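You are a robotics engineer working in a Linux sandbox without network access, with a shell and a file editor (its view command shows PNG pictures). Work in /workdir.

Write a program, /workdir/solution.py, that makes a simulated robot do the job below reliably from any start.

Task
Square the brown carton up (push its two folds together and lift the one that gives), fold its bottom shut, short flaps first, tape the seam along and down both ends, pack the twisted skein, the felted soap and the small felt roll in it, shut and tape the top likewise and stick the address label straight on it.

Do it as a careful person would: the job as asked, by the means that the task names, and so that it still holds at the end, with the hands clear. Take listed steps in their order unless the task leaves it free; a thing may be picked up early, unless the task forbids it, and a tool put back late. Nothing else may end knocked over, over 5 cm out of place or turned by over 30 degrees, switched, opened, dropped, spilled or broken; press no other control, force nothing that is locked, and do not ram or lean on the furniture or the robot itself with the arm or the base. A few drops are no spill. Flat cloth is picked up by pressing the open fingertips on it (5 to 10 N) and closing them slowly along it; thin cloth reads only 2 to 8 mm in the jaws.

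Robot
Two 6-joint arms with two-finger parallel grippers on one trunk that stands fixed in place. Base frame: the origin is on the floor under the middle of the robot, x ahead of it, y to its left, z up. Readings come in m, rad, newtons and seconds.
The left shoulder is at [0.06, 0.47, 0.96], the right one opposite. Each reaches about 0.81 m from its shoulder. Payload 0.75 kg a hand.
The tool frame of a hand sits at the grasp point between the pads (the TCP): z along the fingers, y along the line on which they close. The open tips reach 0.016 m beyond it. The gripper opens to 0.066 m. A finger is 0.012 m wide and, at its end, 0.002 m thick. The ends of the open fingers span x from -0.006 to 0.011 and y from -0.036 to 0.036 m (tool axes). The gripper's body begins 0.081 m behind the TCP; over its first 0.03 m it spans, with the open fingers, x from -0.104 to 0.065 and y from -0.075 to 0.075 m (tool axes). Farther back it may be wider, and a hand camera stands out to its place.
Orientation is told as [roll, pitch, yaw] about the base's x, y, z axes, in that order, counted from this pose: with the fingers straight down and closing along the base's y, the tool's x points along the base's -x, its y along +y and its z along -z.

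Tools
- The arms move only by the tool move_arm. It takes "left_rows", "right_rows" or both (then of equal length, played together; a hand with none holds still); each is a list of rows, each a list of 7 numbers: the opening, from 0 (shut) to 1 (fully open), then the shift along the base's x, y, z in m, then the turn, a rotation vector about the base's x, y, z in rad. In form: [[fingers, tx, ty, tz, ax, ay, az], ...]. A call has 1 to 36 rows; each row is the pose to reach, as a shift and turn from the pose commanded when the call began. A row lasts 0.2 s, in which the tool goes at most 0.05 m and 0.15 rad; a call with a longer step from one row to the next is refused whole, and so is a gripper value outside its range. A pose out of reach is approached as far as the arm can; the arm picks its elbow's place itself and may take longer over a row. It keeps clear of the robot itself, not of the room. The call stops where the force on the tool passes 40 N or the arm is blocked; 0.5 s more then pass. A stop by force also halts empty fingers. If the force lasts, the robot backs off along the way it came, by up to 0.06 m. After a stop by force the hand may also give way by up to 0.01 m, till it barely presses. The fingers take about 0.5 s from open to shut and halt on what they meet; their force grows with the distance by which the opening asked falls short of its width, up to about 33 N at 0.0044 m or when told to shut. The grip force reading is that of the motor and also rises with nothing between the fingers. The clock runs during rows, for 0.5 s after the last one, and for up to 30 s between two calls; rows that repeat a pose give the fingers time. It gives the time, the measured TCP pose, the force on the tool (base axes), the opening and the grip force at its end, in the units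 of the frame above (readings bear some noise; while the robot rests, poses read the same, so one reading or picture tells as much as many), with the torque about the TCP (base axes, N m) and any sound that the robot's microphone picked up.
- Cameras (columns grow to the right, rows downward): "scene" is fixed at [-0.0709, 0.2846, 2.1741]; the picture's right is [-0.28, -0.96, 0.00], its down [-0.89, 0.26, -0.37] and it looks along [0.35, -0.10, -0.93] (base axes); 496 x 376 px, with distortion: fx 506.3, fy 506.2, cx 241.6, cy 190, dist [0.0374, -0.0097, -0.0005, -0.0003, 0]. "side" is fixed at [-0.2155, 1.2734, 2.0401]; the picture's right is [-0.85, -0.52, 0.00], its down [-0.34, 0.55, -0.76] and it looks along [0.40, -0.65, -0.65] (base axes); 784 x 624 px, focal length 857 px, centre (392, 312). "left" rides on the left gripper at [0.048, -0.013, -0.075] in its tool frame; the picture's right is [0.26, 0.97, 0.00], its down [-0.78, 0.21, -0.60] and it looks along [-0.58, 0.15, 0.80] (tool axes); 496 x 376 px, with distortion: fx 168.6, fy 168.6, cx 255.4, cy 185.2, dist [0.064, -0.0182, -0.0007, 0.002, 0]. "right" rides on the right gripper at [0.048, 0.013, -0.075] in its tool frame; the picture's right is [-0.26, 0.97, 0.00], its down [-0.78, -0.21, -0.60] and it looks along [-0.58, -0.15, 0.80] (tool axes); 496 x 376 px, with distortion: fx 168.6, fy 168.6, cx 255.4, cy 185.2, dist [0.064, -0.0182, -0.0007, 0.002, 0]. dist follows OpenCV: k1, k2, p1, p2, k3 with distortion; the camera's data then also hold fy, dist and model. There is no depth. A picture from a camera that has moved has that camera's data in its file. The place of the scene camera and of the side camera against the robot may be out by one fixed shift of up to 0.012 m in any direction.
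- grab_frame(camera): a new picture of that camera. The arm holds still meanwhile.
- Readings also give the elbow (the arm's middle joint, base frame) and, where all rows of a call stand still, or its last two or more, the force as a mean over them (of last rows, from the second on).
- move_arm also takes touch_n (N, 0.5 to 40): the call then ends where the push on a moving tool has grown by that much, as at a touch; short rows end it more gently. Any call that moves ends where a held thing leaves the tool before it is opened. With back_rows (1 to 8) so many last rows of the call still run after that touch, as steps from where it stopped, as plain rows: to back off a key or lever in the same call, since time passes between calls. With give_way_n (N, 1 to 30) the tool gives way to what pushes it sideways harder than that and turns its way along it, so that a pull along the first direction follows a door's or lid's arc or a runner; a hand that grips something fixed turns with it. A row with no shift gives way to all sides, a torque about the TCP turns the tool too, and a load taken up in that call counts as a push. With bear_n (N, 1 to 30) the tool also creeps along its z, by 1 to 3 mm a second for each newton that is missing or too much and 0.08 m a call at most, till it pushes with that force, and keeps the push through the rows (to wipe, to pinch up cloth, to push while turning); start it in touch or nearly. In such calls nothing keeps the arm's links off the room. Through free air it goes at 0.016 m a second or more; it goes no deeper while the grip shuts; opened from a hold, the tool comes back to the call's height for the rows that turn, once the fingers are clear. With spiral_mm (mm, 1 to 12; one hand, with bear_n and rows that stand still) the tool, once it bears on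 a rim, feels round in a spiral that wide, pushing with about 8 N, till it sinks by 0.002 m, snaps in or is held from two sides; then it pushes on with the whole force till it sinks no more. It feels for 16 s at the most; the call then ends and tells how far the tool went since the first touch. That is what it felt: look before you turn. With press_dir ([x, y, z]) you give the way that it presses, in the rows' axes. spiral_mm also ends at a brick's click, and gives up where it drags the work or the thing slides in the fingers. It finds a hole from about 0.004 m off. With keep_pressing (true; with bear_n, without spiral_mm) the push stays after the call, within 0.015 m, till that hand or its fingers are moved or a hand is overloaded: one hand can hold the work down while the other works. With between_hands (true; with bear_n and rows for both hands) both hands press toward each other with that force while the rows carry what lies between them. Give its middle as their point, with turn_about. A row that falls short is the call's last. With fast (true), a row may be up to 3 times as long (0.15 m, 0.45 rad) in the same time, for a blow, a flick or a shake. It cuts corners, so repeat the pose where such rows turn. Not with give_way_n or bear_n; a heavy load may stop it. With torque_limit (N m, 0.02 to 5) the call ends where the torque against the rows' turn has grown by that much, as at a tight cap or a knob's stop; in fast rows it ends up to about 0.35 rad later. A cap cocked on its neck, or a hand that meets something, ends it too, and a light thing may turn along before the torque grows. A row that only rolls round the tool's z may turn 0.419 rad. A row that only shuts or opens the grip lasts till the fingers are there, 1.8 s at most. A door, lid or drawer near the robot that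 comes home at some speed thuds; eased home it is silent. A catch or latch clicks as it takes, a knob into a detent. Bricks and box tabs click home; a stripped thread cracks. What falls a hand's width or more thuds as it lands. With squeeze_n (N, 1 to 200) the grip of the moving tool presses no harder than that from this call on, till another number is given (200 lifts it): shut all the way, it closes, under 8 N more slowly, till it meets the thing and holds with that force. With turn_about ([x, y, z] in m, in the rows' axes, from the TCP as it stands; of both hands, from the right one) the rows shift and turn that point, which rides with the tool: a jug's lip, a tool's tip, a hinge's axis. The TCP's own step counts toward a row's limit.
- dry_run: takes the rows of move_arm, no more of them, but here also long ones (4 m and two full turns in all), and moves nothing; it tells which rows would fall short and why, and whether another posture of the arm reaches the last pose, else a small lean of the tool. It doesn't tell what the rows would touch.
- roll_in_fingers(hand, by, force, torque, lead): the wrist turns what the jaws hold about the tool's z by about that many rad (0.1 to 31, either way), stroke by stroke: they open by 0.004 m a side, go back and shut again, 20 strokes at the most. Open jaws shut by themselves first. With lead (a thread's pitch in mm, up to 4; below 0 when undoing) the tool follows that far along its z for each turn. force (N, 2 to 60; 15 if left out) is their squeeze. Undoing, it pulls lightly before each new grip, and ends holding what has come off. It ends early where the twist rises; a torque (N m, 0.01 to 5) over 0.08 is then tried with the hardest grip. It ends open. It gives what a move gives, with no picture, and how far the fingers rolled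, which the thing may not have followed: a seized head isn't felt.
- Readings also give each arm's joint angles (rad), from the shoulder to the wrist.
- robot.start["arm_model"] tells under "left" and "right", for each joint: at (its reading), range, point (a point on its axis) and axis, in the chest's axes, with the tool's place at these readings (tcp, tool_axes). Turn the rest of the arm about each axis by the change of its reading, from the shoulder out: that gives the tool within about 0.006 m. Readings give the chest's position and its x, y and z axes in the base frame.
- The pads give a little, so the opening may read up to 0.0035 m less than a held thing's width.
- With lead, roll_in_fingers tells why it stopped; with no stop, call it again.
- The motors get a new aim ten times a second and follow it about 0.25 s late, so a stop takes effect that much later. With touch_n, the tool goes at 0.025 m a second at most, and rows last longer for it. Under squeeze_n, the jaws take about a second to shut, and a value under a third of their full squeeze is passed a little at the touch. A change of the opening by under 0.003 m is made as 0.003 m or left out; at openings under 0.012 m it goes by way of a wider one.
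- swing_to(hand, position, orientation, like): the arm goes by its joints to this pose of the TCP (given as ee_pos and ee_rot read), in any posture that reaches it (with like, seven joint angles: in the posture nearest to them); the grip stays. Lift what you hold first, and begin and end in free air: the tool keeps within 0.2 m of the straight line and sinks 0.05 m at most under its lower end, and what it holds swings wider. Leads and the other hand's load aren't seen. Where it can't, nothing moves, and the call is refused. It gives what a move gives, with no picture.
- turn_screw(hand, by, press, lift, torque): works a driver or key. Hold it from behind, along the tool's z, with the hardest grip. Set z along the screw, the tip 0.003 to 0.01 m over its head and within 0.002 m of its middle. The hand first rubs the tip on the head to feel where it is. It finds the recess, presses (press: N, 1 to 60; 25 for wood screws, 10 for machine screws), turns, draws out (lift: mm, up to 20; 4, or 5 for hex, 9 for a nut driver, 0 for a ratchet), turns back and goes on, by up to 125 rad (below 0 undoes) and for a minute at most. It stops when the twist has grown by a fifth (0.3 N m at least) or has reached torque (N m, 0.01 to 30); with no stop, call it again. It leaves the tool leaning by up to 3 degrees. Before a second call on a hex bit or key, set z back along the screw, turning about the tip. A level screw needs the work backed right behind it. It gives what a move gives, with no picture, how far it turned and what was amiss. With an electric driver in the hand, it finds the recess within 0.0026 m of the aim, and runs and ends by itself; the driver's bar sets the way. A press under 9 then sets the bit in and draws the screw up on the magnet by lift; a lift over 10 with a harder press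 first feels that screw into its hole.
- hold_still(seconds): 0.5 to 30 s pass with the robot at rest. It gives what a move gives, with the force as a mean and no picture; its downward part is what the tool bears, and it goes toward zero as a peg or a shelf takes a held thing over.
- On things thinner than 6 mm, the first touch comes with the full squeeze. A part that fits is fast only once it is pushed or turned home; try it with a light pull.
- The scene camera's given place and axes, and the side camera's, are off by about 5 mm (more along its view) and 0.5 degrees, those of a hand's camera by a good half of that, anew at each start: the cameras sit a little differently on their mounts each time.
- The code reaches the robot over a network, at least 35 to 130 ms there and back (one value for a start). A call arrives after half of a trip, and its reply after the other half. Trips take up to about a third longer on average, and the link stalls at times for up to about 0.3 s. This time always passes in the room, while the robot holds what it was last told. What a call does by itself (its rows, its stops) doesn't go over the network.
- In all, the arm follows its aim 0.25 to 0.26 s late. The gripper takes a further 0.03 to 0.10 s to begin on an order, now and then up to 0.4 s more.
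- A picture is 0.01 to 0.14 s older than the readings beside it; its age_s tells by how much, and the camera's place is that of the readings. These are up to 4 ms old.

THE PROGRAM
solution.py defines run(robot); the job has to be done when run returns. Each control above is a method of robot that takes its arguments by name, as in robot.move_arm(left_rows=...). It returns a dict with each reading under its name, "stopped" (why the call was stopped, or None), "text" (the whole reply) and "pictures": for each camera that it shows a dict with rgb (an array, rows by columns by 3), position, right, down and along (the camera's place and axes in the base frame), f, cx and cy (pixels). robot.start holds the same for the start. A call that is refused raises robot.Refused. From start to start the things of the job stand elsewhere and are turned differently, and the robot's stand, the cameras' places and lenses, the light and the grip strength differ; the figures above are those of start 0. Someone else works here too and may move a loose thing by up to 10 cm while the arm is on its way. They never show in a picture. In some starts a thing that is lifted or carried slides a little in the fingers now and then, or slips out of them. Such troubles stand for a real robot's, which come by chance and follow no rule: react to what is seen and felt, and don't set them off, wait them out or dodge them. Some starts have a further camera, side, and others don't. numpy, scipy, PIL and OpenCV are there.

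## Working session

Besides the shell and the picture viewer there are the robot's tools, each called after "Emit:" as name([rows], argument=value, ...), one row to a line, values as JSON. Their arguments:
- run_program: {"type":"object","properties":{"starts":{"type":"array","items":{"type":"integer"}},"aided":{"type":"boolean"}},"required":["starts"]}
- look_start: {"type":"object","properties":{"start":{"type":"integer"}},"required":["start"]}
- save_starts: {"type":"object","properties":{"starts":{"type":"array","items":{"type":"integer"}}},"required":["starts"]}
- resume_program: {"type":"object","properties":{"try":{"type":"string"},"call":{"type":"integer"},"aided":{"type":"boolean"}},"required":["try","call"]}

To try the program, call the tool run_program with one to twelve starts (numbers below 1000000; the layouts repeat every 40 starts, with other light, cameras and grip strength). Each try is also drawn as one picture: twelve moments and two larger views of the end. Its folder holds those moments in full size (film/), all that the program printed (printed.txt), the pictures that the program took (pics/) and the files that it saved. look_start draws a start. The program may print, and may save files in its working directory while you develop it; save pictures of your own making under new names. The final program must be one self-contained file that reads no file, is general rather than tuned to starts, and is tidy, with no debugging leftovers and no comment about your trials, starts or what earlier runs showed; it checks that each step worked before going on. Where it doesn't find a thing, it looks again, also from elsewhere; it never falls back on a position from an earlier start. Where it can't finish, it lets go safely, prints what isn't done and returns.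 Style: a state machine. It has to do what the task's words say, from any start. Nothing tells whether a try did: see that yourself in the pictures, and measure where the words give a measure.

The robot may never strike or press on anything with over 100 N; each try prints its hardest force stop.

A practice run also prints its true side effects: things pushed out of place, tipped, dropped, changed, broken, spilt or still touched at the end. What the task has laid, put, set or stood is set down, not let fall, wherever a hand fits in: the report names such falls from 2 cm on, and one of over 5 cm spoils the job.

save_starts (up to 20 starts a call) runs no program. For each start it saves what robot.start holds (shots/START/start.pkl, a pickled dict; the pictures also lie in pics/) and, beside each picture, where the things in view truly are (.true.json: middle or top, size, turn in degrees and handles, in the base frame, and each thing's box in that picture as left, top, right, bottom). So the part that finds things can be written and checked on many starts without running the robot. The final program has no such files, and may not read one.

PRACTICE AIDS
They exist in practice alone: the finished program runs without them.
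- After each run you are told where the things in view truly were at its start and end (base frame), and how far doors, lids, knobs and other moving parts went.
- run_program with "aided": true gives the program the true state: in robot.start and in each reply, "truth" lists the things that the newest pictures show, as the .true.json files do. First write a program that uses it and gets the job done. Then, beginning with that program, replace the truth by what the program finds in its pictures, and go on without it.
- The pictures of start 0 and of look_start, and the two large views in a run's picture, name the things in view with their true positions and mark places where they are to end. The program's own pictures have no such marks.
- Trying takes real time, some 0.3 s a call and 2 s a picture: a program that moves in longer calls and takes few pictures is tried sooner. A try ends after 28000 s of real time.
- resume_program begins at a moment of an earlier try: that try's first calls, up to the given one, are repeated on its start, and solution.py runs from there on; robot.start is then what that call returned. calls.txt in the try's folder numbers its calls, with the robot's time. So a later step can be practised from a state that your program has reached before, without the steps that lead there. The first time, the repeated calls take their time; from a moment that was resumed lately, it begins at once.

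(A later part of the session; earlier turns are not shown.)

```bash
cd /workdir; sed -n 1,370p dev/src/c_job.py
```

```text
# ---------------------------------------------------------------- the job

SEAM = -27.0
GUN_WEIGHT = 3.5 * Z
# The way of the gun's roller, in stretches of points: toward the far end, up from the top, pitch of the gun, push
# toward the far end and push down.
UP_THE_WALL = [[(0.15, 0.05, -90), (0.15, -0.055, -92)],
               [(0.125, -0.06, -93), (0.119, -0.06, -93, -7)],
               [(0.119, -0.03, -95, -7), (0.119, -0.01, -100, -7)]]
ONTO_THE_TOP = [[(0.119, 0.004, -108, -7), (0.115, 0.016, -114, -4), (0.095, 0.014, -116, 0, 2.5)],
                [(0.067, 0.012, -116, 0, 7.5)],
                [(0.03, 0.012, -110, 0, 7.5)]]
ALONG_THE_TOP = [[(0.0, 0.012, -110, 0, 7.5), (-0.03, 0.012, -115, 0, 7.5)],
                 [(-0.06, 0.012, -125, 0, 7.5), (-0.08, 0.012, -135, 0, 7.5)],
                 [(-0.105, 0.012, -146, 0, 7.5), (-0.134, 0.006, -148, 0, 2.5), (-0.132, -0.006, -148)]]
DOWN_THE_WALL = [[(-0.122, -0.006, -148), (-0.119, -0.002, -148, 6), (-0.119, -0.025, -148, 6)],
                 [(-0.119, -0.06, -148, 6)]]
# The things to pack and where each is laid: from the carton's middle toward its far end and to the left, and the height
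# from which it is lowered by feel. They keep to the near end, so that the far flap has room to be creased.
ITEMS = {"skein": (-0.025, -0.034, 0.043), "soap": (-0.025, 0.029, 0.05), "roll": (-0.033, -0.007, 0.057)}
SIZES = {"skein": (0.15, 0.038, 0.037), "roll": (0.13, 0.037, 0.038), "soap": (0.082, 0.054, 0.032)}
# Where the left hand looks from at first (x, y, z, heading, tilt, roll); the right hand mirrors it.
SURVEY = [(0.30, 0.42, 1.02, 0, 15, 0), (0.33, 0.45, 0.98, -50, 30, 0), (0.34, 0.33, 1.0, -60, 45, 50),
          (0.33, 0.22, 0.98, -30, 20, 90), (0.28, 0.18, 1.0, -20, 35, 0), (0.32, 0.17, 0.96, -50, 40, -60),
          (0.30, 0.20, 1.0, 20, 35, -40), (0.33, 0.30, 0.97, 40, 25, 0), (0.27, 0.33, 1.03, -15, 45, 0),
          (0.2, 0.27, 1.04, -10, 20, 0)]


def apart(a, b):
    """How far two places (x, y, yaw) differ, with a turn counted 0.1 m from its middle."""
    return norm(np.subtract(a[:2], b[:2])) + 0.1 * abs(math.radians(wrap(a[2] - b[2], 180)))


def footprint(name, place):
    """The blocks that a thing fills."""
    parts = {"gun": [((0.04, 0.0085), (0.104, 0.104, 0.058)), ((-0.09, -0.018), (0.13, 0.024, 0.046)), ((0.12, -0.035), (0.07, 0.06, 0.054))],
             "label": [((0.026, 0), (0.13, 0.12, 0.075))]}.get(name) or [((0, 0), SIZES[name])]
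    return [block(level(place) + rot(Z, place[2]) @ vec(*middle, size[2] / 2), place[2], size) for middle, size in parts]


def lying(place, opening):
    """The carton that lies on a long wall at a place, with the short walls raised by an angle."""
    return Carton("lying", *(place + 0.072 * cos(opening) * heading(place[2])), opening - 90)


class Job:
    """A state machine: each state does one step, checks it and names the next state."""

    def __init__(self, robot):
        self.hands = Hands(robot)
        self.L, self.R, self.eyes = self.hands.L, self.hands.R, Eyes(self.hands)
        self.go, self.solid = self.hands.go, self.hands.solid
        self.places, self.flat, self.opening, self.carton, self.front = {}, None, 0, None, 0.2
        self.visits, self.packed = collections.Counter(), set()

    # ------------------------------------------------------------ looking

    def lookout(self, arm, target, bearing=105, rise=42, away=0.27):
        """A pose from which the hand's camera has a target clear of the fingers."""
        toward = bearing * arm.side
        return target + away * (cos(rise) * heading(toward) + sin(rise) * Z), lean(toward + 180, 78 - rise), 1, NONE

    def note(self, name, place):
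        self.places[name], self.solid[name] = place, footprint(name, place)

    def locate(self, name, arm):
        """Find a thing anew: from where the hand is, else from other sides. Tells whether it lay as it was thought to."""
        old, views = self.places[name], [self.eyes.look(arm), self.eyes.look()]
        for bearing in (None, 130, 175, 90):
            if bearing:
                self.hands.travel({arm: self.lookout(arm, level(old), -bearing, 55, 0.3)})
                views = views[-2:] + [self.eyes.look(arm), self.eyes.look()]
            place, score = spot(name, views, old, 0.25 if bearing else 0.13)
            if score > 0.45:
                self.note(name, place)
                return not bearing and apart(old, place) < 0.015
        raise Trouble(f"the {name} is not to be seen")

    def reach_for(self, arm, name, options, way_for):
        """Travel to the start of the best way to a thing and make sure that it still lies there; gives that way."""
        for _ in range(4):
            chosen = self.hands.enter(arm, options, way_for, [name])
            if self.locate(name, arm):
                break
        return way_for(*chosen)

    def watch(self, *arms, doubt=(24, 24, 24, 24)):
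        """Find the carton anew; these arms are free to go and look."""
        for bearing, span in ((105, 0.03), (135, 0.13), (80, 0.13)):
            if arms:
                self.hands.travel({arm: self.lookout(arm, self.carton.middle, bearing) for arm in arms})
            numbers, share = self.carton.fit(self.eyes.look_all(), span, doubt)
            if share > 0.64:
                self.carton.numbers = numbers
                self.solid["carton"] = self.carton.blocks()
                return
        raise Trouble("the carton does not show as it should")

    def watch_lying(self, wide=0.132):
        """Find the lying carton anew, flat or opened by some angle; tells whether it shows."""
        views = self.eyes.look_all()

        def find(place, angle, span):
            if angle < 5:
                return *find_flat(views, place, span, min(40, 8 + 230 * span)), 0
            numbers, share = lying(place, angle).fit(views, span, np.zeros(4))
            return numbers[:3] + 0.072 * sin(numbers[3]) * heading(numbers[2]), share, 90 + numbers[3]

        others = sorted((a for a in (0, 12, 26, 42, 58, 74, 88) if abs(a - self.opening) > 5), key=lambda a: abs(a - self.opening))
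        for angle, span in [(self.opening, 0.024), (self.opening, wide)] + [(a, wide) for a in others]:
            place, share, angle = find(self.flat, angle, span)
            if share > 0.6:
                place, share, angle = find(place, angle, 0.006)
            if share > 0.72:
                self.flat, self.opening, self.carton = place, angle, lying(place, angle)
                self.solid["carton"] = self.carton.blocks() if angle else []
                return True
        return False

    def lies_still(self):
        place, opening = self.flat, self.opening
        return self.watch_lying() and apart(place, self.flat) < 0.008 and abs(opening - self.opening) < 6

    def inspect_lying(self):
        """Look at the lying carton with both hands, and name the step that it is ready for."""
        middle = level(self.flat, TABLE + 0.07 * sin(self.opening)) + 0.07 * cos(self.opening) * heading(self.flat[2])
        for bearing, away, wide in ((125, 0.27, 0.132), (100, 0.33, 0.25)):
            self.hands.travel({arm: self.lookout(arm, middle, bearing, away=away) for arm in (self.L, self.R)})
            if self.watch_lying(wide):
                return "make_room" if self.opening < 14 else "flatten" if self.opening < 72 else "stand_up"
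        raise Trouble("the lying carton is not to be seen")

    def survey(self):
        """Look round with both hands, calibrate on what is seen and find the things."""
        self.solid["back"], views = [between((0.5, -1, 0), (1, 1, 1.04))], []
        for x, y, z, toward, tilt, roll in SURVEY:
            self.hands.travel({arm: (vec(x, y * arm.side, z), lean(toward * arm.side, tilt, roll * arm.side), 1)
                               for arm in (self.L, self.R)})
            views += [self.eyes.look(self.L), self.eyes.look(self.R)]
        views.append(self.eyes.look())
        self.flat, share = self.eyes.calibrate(views)
        if share < 0.55:
            return "survey"
        self.front = table_front(views)
        self.solid["back"] = [between((self.front + 0.35, -0.02, 0), (1, 0.7, 1.04)), between((self.front + 0.49, -1, 0), (1, 1, 1.1))]
        for name in PARTS:
            side = 1 if name in ITEMS else -1
            place, score = spot(name, [v for v in views if not v.arm or v.arm.side == side], (self.front + 0.2, 0.36 * side), 0.3)
            if score < 0.4:
                return "survey"
            self.note(name, place)
        return "make_room"

    # ------------------------------------------------------------ squaring the carton

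    def berth(self, yaw, wish, nearest=0.36):
        """A place for the standing carton at the table's front, as near to the y wished for as other things allow."""
        x = max(nearest, self.front + 0.03 + 0.05 * abs(cos(yaw)) + 0.025 * abs(sin(yaw)))
        rim = np.array([rot(Z, yaw) @ vec(a, b, 0.03) for a in np.linspace(-0.105, 0.105, 5) for b in (-0.07, 0, 0.07)])
        things = [b for name in ITEMS for b in self.solid.get(name, [])]

        def cost(y):
            balls = np.column_stack([rim + vec(x, y, TABLE), np.full(len(rim), 0.045)])
            return abs(y - wish) + 8 * overlap(balls, self.solid["gun"]) + 5 * overlap(balls, things)

        return vec(x, min(np.arange(-0.08, 0.12, 0.005), key=cost), yaw)

    def crowding(self, place, fingers=True):
        """How much the flat carton, and the fingers at its folds, would run into other things at this place."""
        spots = [(x, y, 0.012) for x in (-0.097, -0.04, 0.18, 0.237) for y in np.linspace(-0.113, 0.113, 7)]
        spots += [(-0.128, y, 0.022) for y in (-0.02, 0.02)] * fingers + [(0.272, y, 0.024) for y in (-0.01, 0.01)] * fingers
        balls = np.array([(*(level(place, TABLE + 0.019) + rot(Z, place[2]) @ vec(x, y, 0)), radius) for x, y, radius in spots])
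        return overlap(balls, self.solid["gun"]) + 0.5 * overlap(balls, [b for name in ITEMS for b in self.solid[name]])

    def make_room(self):
        """Slide the flat carton to where both hands get at its folds."""
        def cost(place):
            fold = level(place) + 0.26 * heading(place[2])
            return (10 * self.crowding(place) + 3 * max(0.0, abs(place[0] - x - 0.01) - 0.02) + max(0.0, abs(place[1] - 0.12) - 0.04)
                    + 4 * max(0.0, norm(fold - level(self.R.shoulder)) - 0.58) + 0.004 * max(0.0, abs(place[2] + 86) - 8)
                    + 0.3 * apart(place, self.flat) + 5 * self.crowding((place + self.flat) / 2, False))

        x, start = max(0.37, self.front + 0.07), self.flat
        goal = min((vec(x + dx, start[1] + dy, yaw) for dx in (-0.015, 0, 0.02, 0.04)
                    for dy in np.arange(-0.1, 0.061, 0.01) for yaw in range(-102, -69, 6)), key=cost)
        if cost(start) < cost(goal) + 0.07 * self.visits["make_room"]:
            return "square"

        def drag(along, toward, tilt):
            R, places = lean(toward, tilt), [start + (goal - start) * k for k in (0, 0.5, 1)]
            way = [tip_at(level(p, TABLE + 0.007) + along * heading(p[2]), rot(Z, p[2] - start[2]) @ R, 1,
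                          4 * units(level(p - start, 0)) - 6 * Z) for p in places]
            return [(way[0][0] + 0.06 * Z, R, 1, NONE)] + way + [(way[-1][0] + 0.1 * Z, way[-1][1], 1, NONE)]

        options = {arm: [(5 * abs(along - 0.07) + 0.02 * tilt, along, azimuth(level(start) + along * heading(start[2]) - arm.shoulder), tilt)
                         for along in (-0.03, 0.02, 0.07, 0.12, 0.17) for tilt in (0, 6, 12)] for arm in (self.L, self.R)}
        arm = min(options, key=lambda arm: self.hands.choose(arm, options[arm], drag)[2])
        way = drag(*self.hands.enter(arm, options[arm], drag))
        if self.lies_still():
            self.go({arm: way[1:-1]}, step=0.01)
            self.go({arm: (arm.p + 0.08 * Z, None, None, NONE)})
            self.flat = goal
        return "inspect_lying"

    def square(self):
        """Push the two folds together, lift the right one, and bend the walls well over so that they spring back square."""
        L, R, yaw = self.L, self.R, self.flat[2]
        e, shift = heading(yaw), np.clip(self.flat[1] - 0.05, 0.05, 0.12)
        left, right = level(self.flat) - 0.128 * e, level(self.flat) + 0.268 * e

        def both(up, inward=0.0, force=0.0):
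            return {L: tip_at(left + inward * e + up * Z, lean(yaw, 4), 0.6, force * e),
                    R: tip_at(right - inward * e + up * Z, lean(yaw + 180, 14), 0, -force * e)}

        def lifted(angles, effort=1.0):
            ways = {L: [], R: []}
            for angle in angles:
                slide, force = ramp(angle, 30, 90, 0, 1), effort * np.interp(angle, [0, 10, 30, 60, 90], [17, 15, 10, 7, 6])
                arc = SHORT * ((cos(angle) - 1) * e + sin(angle) * Z)
                ways[L].append(tip_at(left + slide * (shift * e + 0.008 * Z), lean(yaw, ramp(angle, 14, 85, 4, 52)), None, force * e))
                ways[R].append(tip_at(right + slide * (shift * e - 0.025 * Z) + arc, lean(yaw + 180, ramp(angle, 40, 90, 14, 0)), None, -force * e))
            return ways

        def over(angle, force):
            return tip_at(top + 0.125 * (cos(angle) * e + (sin(angle) - 1) * Z),
                          lean(yaw + 160, ramp(angle, 100, 140, 0, 25), -20), None, force * (-4 * e - 10 * Z))

        self.hands.travel({arm: (p, axes, 1) for arm, (p, axes, *_) in both(0.09).items()})
        if not self.lies_still():
            return "inspect_lying"
        self.go(both(0.015), step=0.02, free=True)
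        self.hands.settle(L, R, within=0.003)
        self.go(both(-0.006), step=0.005)
        left[2], right[2] = L.tip[2] + 0.0028, R.tip[2] + 0.003
        self.go(both(0.0), step=0.005)
        self.hands.creep(both(0.0, 0.018), 4)
        self.go(both(0.0, 0.02, 2), step=0.005)
        left, right = L.tip, R.tip
        self.go(lifted([0]), step=0.005)
        span = norm(L.tip - R.tip)
        self.go(lifted([2, 4, 6, 8, 10, 14, 18, 22, 26, 30]), step=0.006)
        if not 0.004 < span - norm(L.tip - R.tip) < 0.03:
            self.go(lifted([20, 10, 4], 0.4), step=0.01)
            self.go({arm: [(arm.p + k * 0.02 * e + 0.005 * Z, None, None, NONE), (arm.p + k * 0.04 * e + 0.09 * Z,)]
                     for arm, k in ((L, -1), (R, 1))})
            return "inspect_lying"
        self.go(lifted(range(40, 91, 10)), step=0.01)
        self.flat, self.opening, top = self.flat + shift * e, 84, R.tip - 0.004 * Z
        self.go({R: tip_at(top, R.aim[1], None, -5 * e - 10 * Z)}, step=0.005)
        self.go({L: [tip_at(L.tip + 0.05 * Z - 0.03 * e, L.aim[1], None, NONE), tip_at(left + 0.19 * Z - 0.1 * e, lean(yaw, 13))]})
        self.go({R: [over(angle, ramp(angle, 90, 120, 1, 0.3)) for angle in range(95, 151, 5)]}, step=0.01)
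        self.go({R: [over(angle, 0) for angle in range(150, 99, -10)] + [(top + 0.06 * Z,), (top + 0.1 * Z + 0.02 * e,)]}, step=0.02)
        self.solid["carton"] = lying(self.flat, self.opening).blocks()
        return "inspect_lying"

    def flatten(self):
        """Press a carton that is only ajar flat again, to begin anew."""
        e, axes = heading(self.flat[2]), lean(self.flat[2] + 180, 10)
        way = [tip_at(level(self.flat, TABLE + 0.004) + (0.05 + SHORT * cos(angle)) * e + SHORT * sin(angle) * Z, axes, 1, -5 * Z)
               for angle in np.linspace(self.opening, 0, 8)]
        self.hands.travel({self.R: (way[0][0] + 0.04 * Z, axes, 1)})
        self.go({self.R: way + [(way[-1][0] + 0.1 * Z, axes, 1, NONE)]}, step=0.015)
        self.opening = 8
        return "inspect_lying"

    # ------------------------------------------------------------ holding the carton by a flap

    def pinch_pose(self, flap, angle, along, tilt, roll, radius=0.05):
        """The pose with a flap between the fingers; they lean by tilt in its plane."""
        _, run, inward, up = self.carton.crease(flap)
        axes = np.column_stack([run, np.cross(up, run), up]) @ lean(0, tilt, roll)
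        return self.carton.on_flap(flap, angle, radius) + along * run, rot(np.cross(up, inward), angle) @ axes

    def pinch(self, arm, flap, options, onward=lambda p, R, *more: []):
        """Take hold of a flap. Options: dislike, along, tilt, roll and what more the way onward needs. Gives that way."""
        def way(along, tilt, roll, *more):
            p, R = self.pinch_pose(flap, self.carton.flaps[flap], along, tilt, roll)
            off = self.pinch_pose(flap, self.carton.flaps[flap], along, tilt, roll, 0.11)[0]
            poses = [(off - 0.02 * R[:, 2], R, 1, NONE), (p, R)] + onward(p, R, *more)
            return poses + [self.withdrawn(*poses[-1])]

        for _ in range(3):
            chosen = self.hands.enter(arm, options, way)
            poses = way(*chosen)
            self.go({arm: poses[1]}, step=0.015)
            self.hands.jaws([arm], 0)
            if 0.001 < arm.width < 0.009:
                arm.holds = "carton"
                return poses[2:-1], *chosen[3:]
            self.let_go(arm)
            self.watch(arm, doubt=(48,) * 4)
        raise Trouble("a flap does not let itself be taken")

    @staticmethod
    def withdrawn(p, R):
        return p - 0.035 * R[:, 2] + 0.025 * Z, R

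    def let_go(self, *arms):
        self.hands.jaws(arms, 1, NONE)
        self.go({arm: self.withdrawn(*arm.aim) for arm in arms})

    def swing(self, p, R, after, heights, sense=1):
        """The way of a hand that holds the carton while this turns into another pose; heights are those of its middle."""
        start, axis = self.carton, sense * rotvec(after.attitude @ self.carton.attitude.T)
        way = []
        for k, height in zip(np.linspace(0, 1, len(heights)), heights):
            Q = rot(Z, start.yaw + k * (after.yaw - start.yaw)) @ turn(k * axis) @ rot(Z, -start.yaw)
            way.append((level(start.middle + k * (after.middle - start.middle), TABLE + height) + Q @ (p - start.middle), Q @ R))
        return way

    def set_down(self, arm, way, after):
        self.go({arm: way[:-1]}, step=0.025)
        self.go({arm: (*way[-1], None, -2 * Z)}, step=0.01)
        self.carton, self.solid["carton"] = after, after.blocks()

    def carry(self, arm, place):
        """Slide the carton, which this hand holds, to a place."""
        after = Carton(self.carton.pose, *place)
        after.numbers[3:] = self.carton.numbers[3:]
        lift = self.carton.lift
        self.set_down(arm, self.swing(*arm.aim, after, (lift + 0.004, lift + 0.01, lift + 0.01, lift + 0.01, lift + 0.008, lift)), after)

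    def stand_up(self):
        """Take a short bottom flap and stand the carton on its other end."""
        goals = {yaw: Carton("bottom up", *self.berth(yaw, 0.03), self.carton.numbers[3]) for yaw in (-85, -70, -55)}

        def onward(p, R, yaw):
            return self.swing(p, R, goals[yaw], (0.074, 0.13, 0.17, 0.18, 0.185, 0.175, 0.16, 0.1215))

        options = [(0.01 * abs(tilt - 45) + 0.01 * abs(yaw + 85) + 5 * abs(along + 0.015), along, tilt, roll, yaw)
                   for along in (-0.015, -0.04) for tilt in (30, 45, 55) for roll in (0, 180) for yaw in goals]
        way, yaw = self.pinch(self.L, NEAR, options, onward)
        self.set_down(self.L, way, goals[yaw])
        self.let_go(self.L)
        self.watch(self.L, self.R)
        return "fold_far"

    # ------------------------------------------------------------ shutting an end

    def hold(self, arm, along, place):
        """Take the right long flap toward one end, raise it upright, slide the carton to a place, and press it down."""
        carton, after = self.carton, Carton(self.carton.pose, *place)

        def onward(p, axes, *grasp):
            raised = [self.pinch_pose(RIGHT, angle, *grasp) for angle in np.linspace(carton.flaps[RIGHT], 0, 4)]
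            return raised + self.swing(*raised[-1], after, [after.lift] * 3)

        grasps = [(along, -np.sign(along) * tilt, roll) for tilt in (0, 10, 20, 30, 42) for roll in (0, 180)]
        way, *_ = self.pinch(arm, RIGHT, [(0.02 * abs(abs(grasp[1]) - 20), *grasp, *grasp) for grasp in grasps], onward)
        self.go({arm: [(*pose, None, -2 * Z) for pose in way[:4]]}, step=0.012)
        carton.flaps[RIGHT] = 0
        if apart(after.numbers, carton.numbers) > 0.025:
            self.carry(arm, place)
        self.go({arm: (None, None, None, -4 * Z)})
        self.watch(self.hands.other(arm))

    def fold_far(self):
        """Crease the far flap so that it stays down; with the right wall held, the push also brings the walls square."""
        L, R = self.L, self.R
        self.hold(L, 0.055, self.berth(-80, 0.02))
        carton = self.carton
        seam, left = heading(carton.yaw), heading(carton.yaw + 90)
        corner = level(carton.crease(RIGHT)[0], carton.crease(FAR)[0][2]) + 0.107 * seam
        outside = np.dot(carton.on_flap(FAR, min(0.0, carton.flaps[FAR]), 0.05) - corner, seam) + 0.035
        lever = np.clip(-0.0065 * carton.numbers[3], 0.05, 0.1)

        def fold(tilt):
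            path = ((-outside - 0.01, lever, 0.11), (-outside, lever, 0.05), (0, lever, 0.05), (0.024, lever, 0.044),
```

```bash
cd /workdir; sed -n 371,720p dev/src/c_job.py; cat dev/src/d_run.py
```

```text
                    (0.042, lever, 0.026), (0.046, lever, 0), (0.046, lever, -0.006), (0.042, 0.1, -0.008), (0.042, 0.1, -0.028))
            return [tip_at(corner + (0.036 - inside) * seam + across * left + z * Z, lean(carton.yaw + 90, tilt), 1)
                    for inside, across, z in path]

        way = fold(*self.hands.enter(R, [(0.02 * tilt, tilt) for tilt in (6, 12, 18, 26)], fold, ["carton"]))
        self.go({R: way[1]}, free=True)
        self.go({R: way[2:]}, step=0.01)
        self.go({R: [(R.aim[0] + 0.002 * seam, None, grip) for grip in (0.8, 0.6, 0.4, 0.2)]})
        self.hands.jaws([R], 0)
        self.hands.jaws([R], 1)
        self.go({R: (R.aim[0] + 0.13 * Z - 0.02 * left,)}, step=0.02)
        carton.numbers[:4], carton.flaps[FAR] = (*(corner - 0.107 * seam + 0.072 * left)[:2], carton.yaw, 0), 92
        self.let_go(L)
        self.watch(L, R, doubt=(48, 24, 24, 24))
        return "fold_near" if carton.flaps[FAR] > 80 else "fold_far"

    def fold_near(self):
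        """One finger of the left hand folds the near flap and keeps it down; the other one backs the left wall."""
        L, R = self.L, self.R
        self.hold(R, -0.025, self.berth(SEAM, 0.015, 0.385 if self.carton.pose == "upright" else 0.36))
        carton = self.carton
        seam, left, axes = heading(carton.yaw), heading(carton.yaw + 90), lean(carton.yaw, 35)
        angles = np.linspace(min(0.0, carton.flaps[NEAR]), 102, 9)
        way = [tip_at(carton.on_flap(NEAR, angle, 0.05, 0.003) + 0.077 * left, axes, 1, 2.5 * (cos(angle) * seam - sin(angle) * Z))
               for angle in angles]
        self.hands.travel({L: (way[0][0] + 0.04 * Z - 0.05 * seam, axes, 1)})
        self.go({L: (way[0][0] - 0.03 * seam,)}, free=True)
        self.go({L: way + [(way[-1][0] - 0.033 * (1 - grip) * left, None, grip) for grip in (0.85, 0.7, 0.55, 0.44)],
                 R: [(None, None, None, -2 * cos(angle) * seam - 4 * Z) for angle in (*angles, 90)]}, step=0.01)
        carton.flaps[NEAR] = 100
        self.let_go(R)
        self.watch(R, doubt=(24, 24, 100, 24))
        return "fold_right"

    def fold_right(self):
        """Fold the right long flap over the short ones, pushing against the left hand."""
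        L, R, carton = self.L, self.R, self.carton
        inward, angles = carton.crease(RIGHT)[2], np.linspace(min(0.0, carton.flaps[RIGHT]), 90, 10)

        def push(skew, tilt, roll):
            axes = lean(azimuth(inward) + skew, tilt, roll)
            shift = -0.045 * heading(carton.yaw) - 0.034 * axes[:, 1] * np.sign(axes[2, 1])
            arc = [tip_at(carton.on_flap(RIGHT, angle, ramp(angle, 45, 90, 0.056, 0.045), 0.004) + shift, axes, 1,
                          5 * cos(angle) * inward - np.interp(angle, [0, 45, 90], [2, 5, 12]) * Z) for angle in angles]
            return [(arc[0][0] - 0.05 * inward + 0.02 * Z, axes, 1), (arc[0][0] - 0.03 * inward, axes)] + arc

        options = [(0.02 * abs(skew) + 0.02 * abs(tilt - 45), skew, tilt, roll) for skew in (0, 12, 24) for tilt in (35, 45, 55) for roll in (90, -90)]
        way = push(*self.hands.enter(R, options, push))
        self.go({R: way[1]}, free=True)
        self.go({R: way[2:], L: [(None, None, None, -4.5 * cos(angle) * inward - 2.5 * Z) for angle in angles]}, step=0.012)
        carton.flaps[RIGHT] = 90
        return "fold_left"

    def fold_left(self):
        """Fold the left long flap, and hold both long flaps down with the left hand."""
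        L, R, carton = self.L, self.R, self.carton
        inward, axes = carton.crease(LEFT)[2], lean(carton.yaw, 35)

        def straddle(angle):
            grip = ramp(angle, 30, 90, 1, 0.6)
            point = carton.on_flap(LEFT, angle, ramp(angle, 0, 90, 0.055, 0.048), 0.0025) - 0.065 * heading(carton.yaw)
            return tip_at(point + 0.033 * grip * inward, axes, grip,
                          ramp(angle, 0, 20, 0, 6) * cos(angle) * inward - np.interp(angle, [0, 60, 90], [0, 6, 16]) * Z)

        self.go({L: [(L.aim[0] + 0.025 * Z - 0.004 * inward, None, None, NONE), (L.aim[0] + 0.05 * Z - 0.006 * inward, axes, 1)]}, step=0.015)
        self.go({L: [straddle(angle) for angle in (0, 10, 20, 30, 45, 55, 65, 75, 85, 90)]}, step=0.01)
        self.go({R: [(R.p + 0.03 * Z, None, None, NONE), (R.p + 0.08 * Z + 0.06 * inward,)]})
        carton.flaps[:] = 90
        self.watch(R, doubt=(0, 24, 0, 24))
        return "take_gun"

    # ------------------------------------------------------------ taping

    def to_handle(self, tilt):
        """The way down to the tape gun's handle."""
        place = self.places["gun"]
        p, axes = level(place, TABLE + 0.029) + rot(Z, place[2]) @ HANDLE, lean(place[2], tilt, 180)
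        return [(p + 0.13 * Z, axes), (p + 0.04 * Z, axes), (p, axes)]

    def take_gun(self):
        """Take the tape gun by its handle. It may sag in the fingers till the handle rests on the hand."""
        R = self.R
        way = self.reach_for(R, "gun", [(0.04 * abs(tilt - 35), tilt) for tilt in (25, 30, 35)], self.to_handle)
        self.go({R: (*way[1], 1)}, free=True)
        self.go({R: way[2]}, step=0.012)
        self.hands.jaws([R], 0)
        if not 0.018 < R.width < 0.026:
            self.let_go(R)
            return "take_gun"
        R.holds, self.solid["gun"], self.way_back = "gun", [], way
        self.go({R: (*way[0], None, GUN_WEIGHT)}, step=0.015)
        return "tape"

    def put_gun(self):
        R, way = self.R, self.way_back
        self.hands.enter(R, [(0.0,)], lambda: way)
        self.go({R: [way[1], (way[2][0] + 0.003 * Z, None, None, 0.3 * GUN_WEIGHT)]}, step=0.009)
        self.hands.jaws([R], 1, NONE)
        self.go({R: way[0]})
        self.note("gun", self.places["gun"])
        self.watch(self.L, R, doubt=(0, 24, 0, 24))
        return "tip_over" if self.carton.pose == "bottom up" else "take_label"

    def seat_gun(self):
        """Look how the gun sits in the right hand."""
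        (origin, axes), share = find_held_gun(self.eyes.look(self.R), self.R.p, self.R.R)
        if share < 0.55:
            raise Trouble("the tape gun is not in the hand")
        self.gun = origin + axes @ ROLLER, axes
        self.R.load = np.array([(*(origin + axes @ part), radius) for part, radius in
                                ((HUB, 0.058), (ROLLER - 0.02 * X, 0.035), (HANDLE - 0.09 * X, 0.018))])

    def gun_pose(self, x, z, pitch, forward=0.0, down=0.0):
        seam, (roller, seat) = heading(self.carton.yaw), self.gun
        nose, side = sin(pitch) * Z - cos(pitch) * seam, np.cross(seam, Z)
        axes = np.column_stack([nose, np.cross(side, nose), side]) @ seat.T
        return self.carton.top + x * seam + z * Z - axes @ roller, axes, None, GUN_WEIGHT + forward * seam - down * Z

    def roll_tape(self, stretches):
        """Gives the number of rips heard: the tape rips every few centimetres while it unrolls."""
        self.hands.heard = ""
        for stretch in stretches:
            self.seat_gun()
            self.go({self.R: [self.gun_pose(*point) for point in stretch]}, step=0.007)
            self.R.steer(heading(self.carton.yaw + 90), self.gun[0])
        return self.hands.heard.count("rip")

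    def steady(self):
        """Press the shut carton down with the left hand, beside the seam."""
        inward = self.carton.crease(LEFT)[2]

        def press(roll):
            point, axes = self.carton.top - 0.047 * inward + 0.015 * heading(self.carton.yaw), lean(azimuth(inward), 45, roll)
            return [tip_at(point + 0.05 * Z - 0.02 * inward, axes, 0, NONE), tip_at(point + 0.012 * Z, axes), tip_at(point, axes, 0, -12 * Z)]

        way = press(*self.hands.enter(self.L, [(0.0, roll) for roll in (90, -90)], press))
        self.go({self.L: way[1]}, free=True)
        self.go({self.L: way[2]}, step=0.006)

    def tape(self):
        """Roll tape up the far wall, along the seam and down the near wall, and tear it off over the blade.

        The left hand holds the flaps down till the tape does, and then steps aside.
        """
        L, R, left = self.L, self.R, heading(self.carton.yaw + 90)
        self.seat_gun()
        whole = [self.gun_pose(*point) for point in sum(UP_THE_WALL + ONTO_THE_TOP + ALONG_THE_TOP + DOWN_THE_WALL, [])]
        self.hands.enter(R, [(0.0,)], lambda: whole, ["carton", "hand"])
        laid = self.roll_tape(UP_THE_WALL) >= 1 and self.roll_tape(ONTO_THE_TOP) >= 2
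        if laid and L.grip:
            self.go({L: [(L.p + 0.04 * Z, None, None, NONE), (L.p + 0.05 * Z + 0.1 * left,)]}, step=0.02)
            self.steady()
        laid = laid and self.roll_tape(ALONG_THE_TOP) >= 4 and self.roll_tape(DOWN_THE_WALL) >= 1
        x, _, z = (R.p + R.R @ self.gun[0] - self.carton.top) @ rot(Z, self.carton.yaw)
        pitch = ramp(x, -0.12, 0.12, -130, -95)
        self.go({R: [self.gun_pose(1.3 * x, z + 0.015, pitch), self.gun_pose(1.3 * x, z + 0.15, pitch)]}, step=0.02)
        if not laid or "snap" not in self.hands.heard:
            return "tape"
        self.go({L: [(L.p + 0.03 * Z, None, None, NONE), (L.p + 0.06 * Z + 0.08 * left, None, 1)]}, step=0.02)
        return "put_gun"

    # ------------------------------------------------------------ turning the carton over

    def tip_over(self):
        """Take the carton between both hands and turn it onto its far end."""
        carton, after = self.carton, Carton("on end", *self.berth(0, 0.05))

        def turned(arm, spin, slant):
            inward = heading(carton.yaw - 90 * arm.side)
            axes = rot(heading(carton.yaw + 90), -spin) @ lean(azimuth(inward), 90 - slant)
            p = tip_at(carton.middle - 0.05 * heading(carton.yaw) - 0.0735 * inward + 0.009 * Z, axes)[0]
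            poses = self.swing(p, axes, after, (0.138, 0.162, 0.176, 0.179, 0.171, 0.153, 0.125), -1)
            pushes = [10 * heading(yaw - 90 * arm.side) for yaw in np.linspace(carton.yaw, after.yaw, len(poses))]
            end, last, out = poses[-1][0] - 0.019 * Z, poses[-1][1], -unit(pushes[-1])
            return ([(p - 0.05 * inward + 0.05 * Z, axes, 0.7, NONE), (p - 0.025 * inward, axes), (p - 0.003 * inward, axes), (p, axes, 0.7, pushes[0])]
                    + [(*pose, None, push) for pose, push in zip(poses, pushes)]
                    + [(end, last), (end, last, None, NONE), (end + 0.03 * out, last), (end + 0.05 * out + 0.07 * Z, last)])

        ways, options = {}, [(0.03 * abs(slant - 7), spin, slant) for spin in (30, 45, 65, 85) for slant in (3, 7, 12)]
        for arm in (self.L, self.R):
            ways[arm] = turned(arm, *self.hands.enter(arm, options, lambda *chosen: turned(arm, *chosen), ["carton", "hand"]))
        self.go({arm: way[1] for arm, way in ways.items()}, free=True)
        for part, step in ((slice(2, 4), 0.01), (slice(4, -4), 0.02), (slice(-4, -1), 0.008), (slice(-1, None), 0.03)):
            self.go({arm: way[part] for arm, way in ways.items()}, step=step)
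        self.carton, self.solid["carton"] = after, after.blocks()
        self.watch(self.L, self.R)
        return "set_upright"

    def set_upright(self):
        """Take the left flap and stand the carton on its taped bottom."""
        goals = {yaw: Carton("upright", *self.berth(yaw, ramp(self.front, 0.28, 0.38, 0.04, 0.09))) for yaw in (-20, -10, 0, 10)}

        def onward(p, R, yaw):
            return self.swing(p, R, goals[yaw], (0.109, 0.135, 0.145, 0.142, 0.13, 0.112, 0.088, 0.052))

        options = [(0.01 * abs(tilt - 40) + 0.01 * abs(yaw + 20), 0.015, -tilt, roll, yaw)
                   for tilt in (20, 30, 40) for roll in (0, 180) for yaw in goals]
        way, yaw = self.pinch(self.L, LEFT, options, onward)
        self.set_down(self.L, way, goals[yaw])
        self.let_go(self.L)
        self.watch(self.L, self.R)
        return "spread"

    # ------------------------------------------------------------ packing

    def both_sides(self, way_for):
        """Lead each hand along its way for the long flap on its side, both at once, so that their pushes cancel."""
        ways, options = {}, [(0.01 * abs(tilt - 15), tilt, roll) for tilt in (5, 15, 25, 35, 45) for roll in (0, 180)]
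        for arm, flap in ((self.L, LEFT), (self.R, RIGHT)):
            ways[arm] = way_for(flap, *self.hands.enter(arm, options, lambda *chosen: way_for(flap, *chosen), ["carton", "hand"]))
        self.go({arm: way[1] for arm, way in ways.items()}, free=True)
        self.go({arm: way[2:-1] for arm, way in ways.items()}, step=0.01)
        self.go({arm: way[-1] for arm, way in ways.items()})

    def spread(self):
        """Bend both long flaps outward, so that a hand fits between them."""
        carton = self.carton

        def bend(flap, tilt, roll):
            inward = carton.crease(flap)[2]
            axes = rot(np.cross(inward, Z), 20) @ lean(carton.yaw, tilt, roll)
            finger = 0.033 * axes[:, 1] * np.sign(axes[:, 1] @ inward)
            arc = [tip_at(carton.on_flap(flap, angle, 0.046, -0.002) - finger, axes, 1, 6 * (sin(angle) * Z - cos(angle) * inward))
                   for angle in np.linspace(carton.flaps[flap], -80, 7)]
            return ([(arc[0][0] + 0.02 * inward + z * Z, axes, 1, NONE) for z in (0.07, 0)] + arc
                    + [(arc[-1][0] + 0.09 * Z, axes, 1, NONE)])

        self.both_sides(bend)
        carton.flaps[[LEFT, RIGHT]] = -40
        self.watch(self.L, self.R, doubt=(24, 48, 24, 48))
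        return "pack" if max(carton.flaps[[LEFT, RIGHT]]) < -25 else "spread"

    def unpacked(self):
        """Look into the carton; gives the things that are not in it."""
        carton = self.carton
        self.hands.travel({self.L: tip_at(carton.middle + 0.15 * Z - 0.01 * heading(carton.yaw), lean(carton.yaw - 10, 14, 180), 1)})
        view = self.eyes.look(self.L)
        floor = level(carton.middle, TABLE + 0.035) + np.array([rot(Z, carton.yaw) @ vec(x, y, 0) for x in np.linspace(-0.1, 0.1, 41)
                                                                for y in np.linspace(-0.065, 0.065, 27)])
        self.packed |= {name for name in ITEMS if (view.shows(PARTS[name][0][0], floor) > 0).sum() > 15}
        return [name for name in ITEMS if name not in self.packed]

    def pack(self):
        """Lay the next thing into the carton: two side by side, the third in the groove between them."""
        L, carton, missing = self.L, self.carton, self.unpacked()
        if not missing:
            return "gather"
        name = missing[0]
        width, (along, aside, high) = SIZES[name][1], ITEMS[name]

        def take(turned, tilt):
            place, grip = self.places[name], min(1.0, (width + 0.022) / JAWS)
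            return [tip_at(level(place, TABLE + z), lean(place[2] + turned, tilt), grip, NONE) for z in (0.11, 0.05, 0.007)]

        way = self.reach_for(L, name, [(0.03 * abs(tilt - 4), turned, tilt) for turned in (0, 180) for tilt in (-8, 4, 14)], take)
        self.go({L: way[1]}, free=True)
        self.hands.settle(L, within=0.002)
        self.go({L: way[2]}, step=0.01)
        self.hands.jaws([L], 0)
        if not width - 0.014 < L.width < width + 0.005:
            self.hands.jaws([L], 1)
            self.go({L: way[0]})
            return "pack"
        L.holds, self.solid[name] = name, []
        L.load = np.array([(k * (SIZES[name][0] / 2 - 0.015), 0, 0.004, 0.028) for k in (-1, 0, 1)])
        self.go({L: way[0][:2]}, step=0.015)
        bed = level(carton.middle) + rot(Z, carton.yaw) @ vec(along, aside, 0)
        seam = heading(carton.yaw)
        shaft = [tip_at(bed + k * (0.007 + along) * -seam + z * Z, rot(seam, 410 * aside * slant) @ lean(carton.yaw, tilt))
                 for k, z, slant, tilt in ((1, 0.215, 0, 22), (1, 0.14, 0, 14), (1, 0.09, 1, 10), (0, high + 0.01, 1, 2), (0, high, 1, 2))]
        self.hands.travel({L: shaft[0]})
        self.go({L: shaft[1:3]}, step=0.02, free=True)
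        self.go({L: shaft[3:]}, step=0.012)
        self.hands.lower(L, high - 0.015)
        self.hands.jaws([L], min(1.0, (width + 0.009) / JAWS))
        self.go({L: [(L.aim[0] + 0.035 * Z,)] + shaft[2::-1]}, step=0.015)
        return "pack"

    def gather(self):
        """Bend both long flaps in, so that they spring back upright."""
        carton = self.carton

        def bend(flap, tilt, roll):
            inward = carton.crease(flap)[2]
            axes = rot(np.cross(inward, Z), 24) @ lean(carton.yaw, tilt, roll)
            arc = [tip_at(carton.on_flap(flap, angle, 0.048, 0.004) + min(0.0, 0.03 * sin(angle)) * inward, axes, 0, 4 * inward)
                   for angle in np.linspace(carton.flaps[flap], 25, 7)]
            return ([(arc[0][0] - 0.015 * inward + z * Z, axes, 0, NONE) for z in (0.07, 0)] + arc
                    + [(arc[-1][0] - 0.05 * inward, axes, 0, NONE), (arc[-1][0] - 0.06 * inward + 0.07 * Z, axes)])

        self.both_sides(bend)
        carton.flaps[[LEFT, RIGHT]] = 0
        self.watch(self.L, self.R, doubt=(24, 48, 24, 48))
        return "fold_far" if carton.flaps[LEFT] > -14 else "gather"

    # ------------------------------------------------------------ labelling

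    def laying(self, toward, axes):
        """The way that sets the hanging end of the label on the carton and lowers the rest after it."""
        end = self.carton.top + 0.052 * heading(toward) - 0.012 * heading(self.carton.yaw + 90)
        return [tip_at(end - 0.092 * cos(angle) * heading(toward) + (0.095 * sin(angle) + up) * Z, rot(Z, toward) @ axes)
                for angle, up in ((45, 0.035), (45, 0), (30, 0), (15, 0), (4, 0))]

    def take_label(self):
        """Pinch the label's free edge and peel it off the dispenser."""
        R = self.R

        def peel(skew, roll, turned):
            place, axes = self.places["label"], lean(0, 55, roll) @ rot(Y, skew)
            edge, back = level(place, TABLE + 0.081) - 0.044 * heading(place[2]), -rot(Z, place[2]) @ unit(level(axes[:, 2], 0) + 0.3 * X)
            way = [tip_at(edge + far * back + up * Z, rot(Z, place[2]) @ axes) for far, up in ((0.06, 0.05), (0.04, 0), (0, 0), (0.01, 0.09))]
            return way + self.laying(self.carton.yaw + turned, axes)

        options = [(0.0003 * skew ** 2, skew, roll, turned) for skew in range(-60, 61, 15) for roll in (90, -90) for turned in (0, 180)]
        way = self.reach_for(R, "label", options, peel)
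        self.go({R: (*way[1][:2], 0.7)}, free=True)
        self.hands.settle(R)
        self.go({R: way[2]}, step=0.008)
        self.hands.settle(R, within=0.002)
        self.hands.jaws([R], 0)
        R.holds, R.load, self.label_grip = "label", np.array([(0, 0, 0.075, 0.05)]), rot(Z, -self.places["label"][2]) @ R.R
        self.go({R: way[3]}, step=0.008)
        self.hands.enter(R, [(0.0,)], lambda: way[4:])
        return "stick_label"

    def stick_label(self):
        """Lay the label along the seam, hold it down while the right fingers slide off it, and press it on."""
        L, R, carton = self.L, self.R, self.carton
        toward = carton.yaw + 180 * ((R.R @ self.label_grip.T @ X) @ heading(carton.yaw) < 0)
        ahead, left, way = heading(toward), heading(carton.yaw + 90), self.laying(toward, self.label_grip)
        self.go({R: way[0]})
        self.hands.settle(R)
        self.eyes.look_all()
        self.go({R: way[1:]}, step=0.006)

        def dab(along, across, tilt, roll):
            point, axes = carton.top + along * ahead + (across - 0.012) * left, lean(carton.yaw - 90, tilt, roll)
            return [tip_at(point + z * Z, axes, 0.6, push * Z) for z, push in ((0.025, 0), (0, -6), (0.025, 0))]

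        options = [(0.02 * tilt, tilt, roll) for tilt in (15, 25, 35, 45) for roll in (0, 180)]
        chosen = self.hands.enter(L, options, lambda *pose: dab(0.022, 0.01, *pose))
        self.go({L: dab(0.022, 0.01, *chosen)[1]}, step=0.005)
        self.hands.jaws([R], 0.15)
        self.go({R: (R.aim[0] - 0.04 * ahead,)}, step=0.004)
        self.go({R: (R.aim[0] - 0.02 * ahead - 0.08 * left + 0.05 * Z,), L: dab(0.022, 0.01, *chosen)[2]})
        self.hands.travel({R: self.lookout(R, carton.middle, away=0.33)})
        for corner in ((-0.025, 0.02), (-0.025, -0.02), (0.025, -0.02), (0.025, 0.02)):
            self.go({L: dab(*corner, *chosen)}, step=0.008)
        self.watch(L, R, doubt=(0, 24, 0, 24))
        return "done"


def run(robot):
    job, state = Job(robot), "survey"
    while state != "done":
        state = getattr(job, state)()
```

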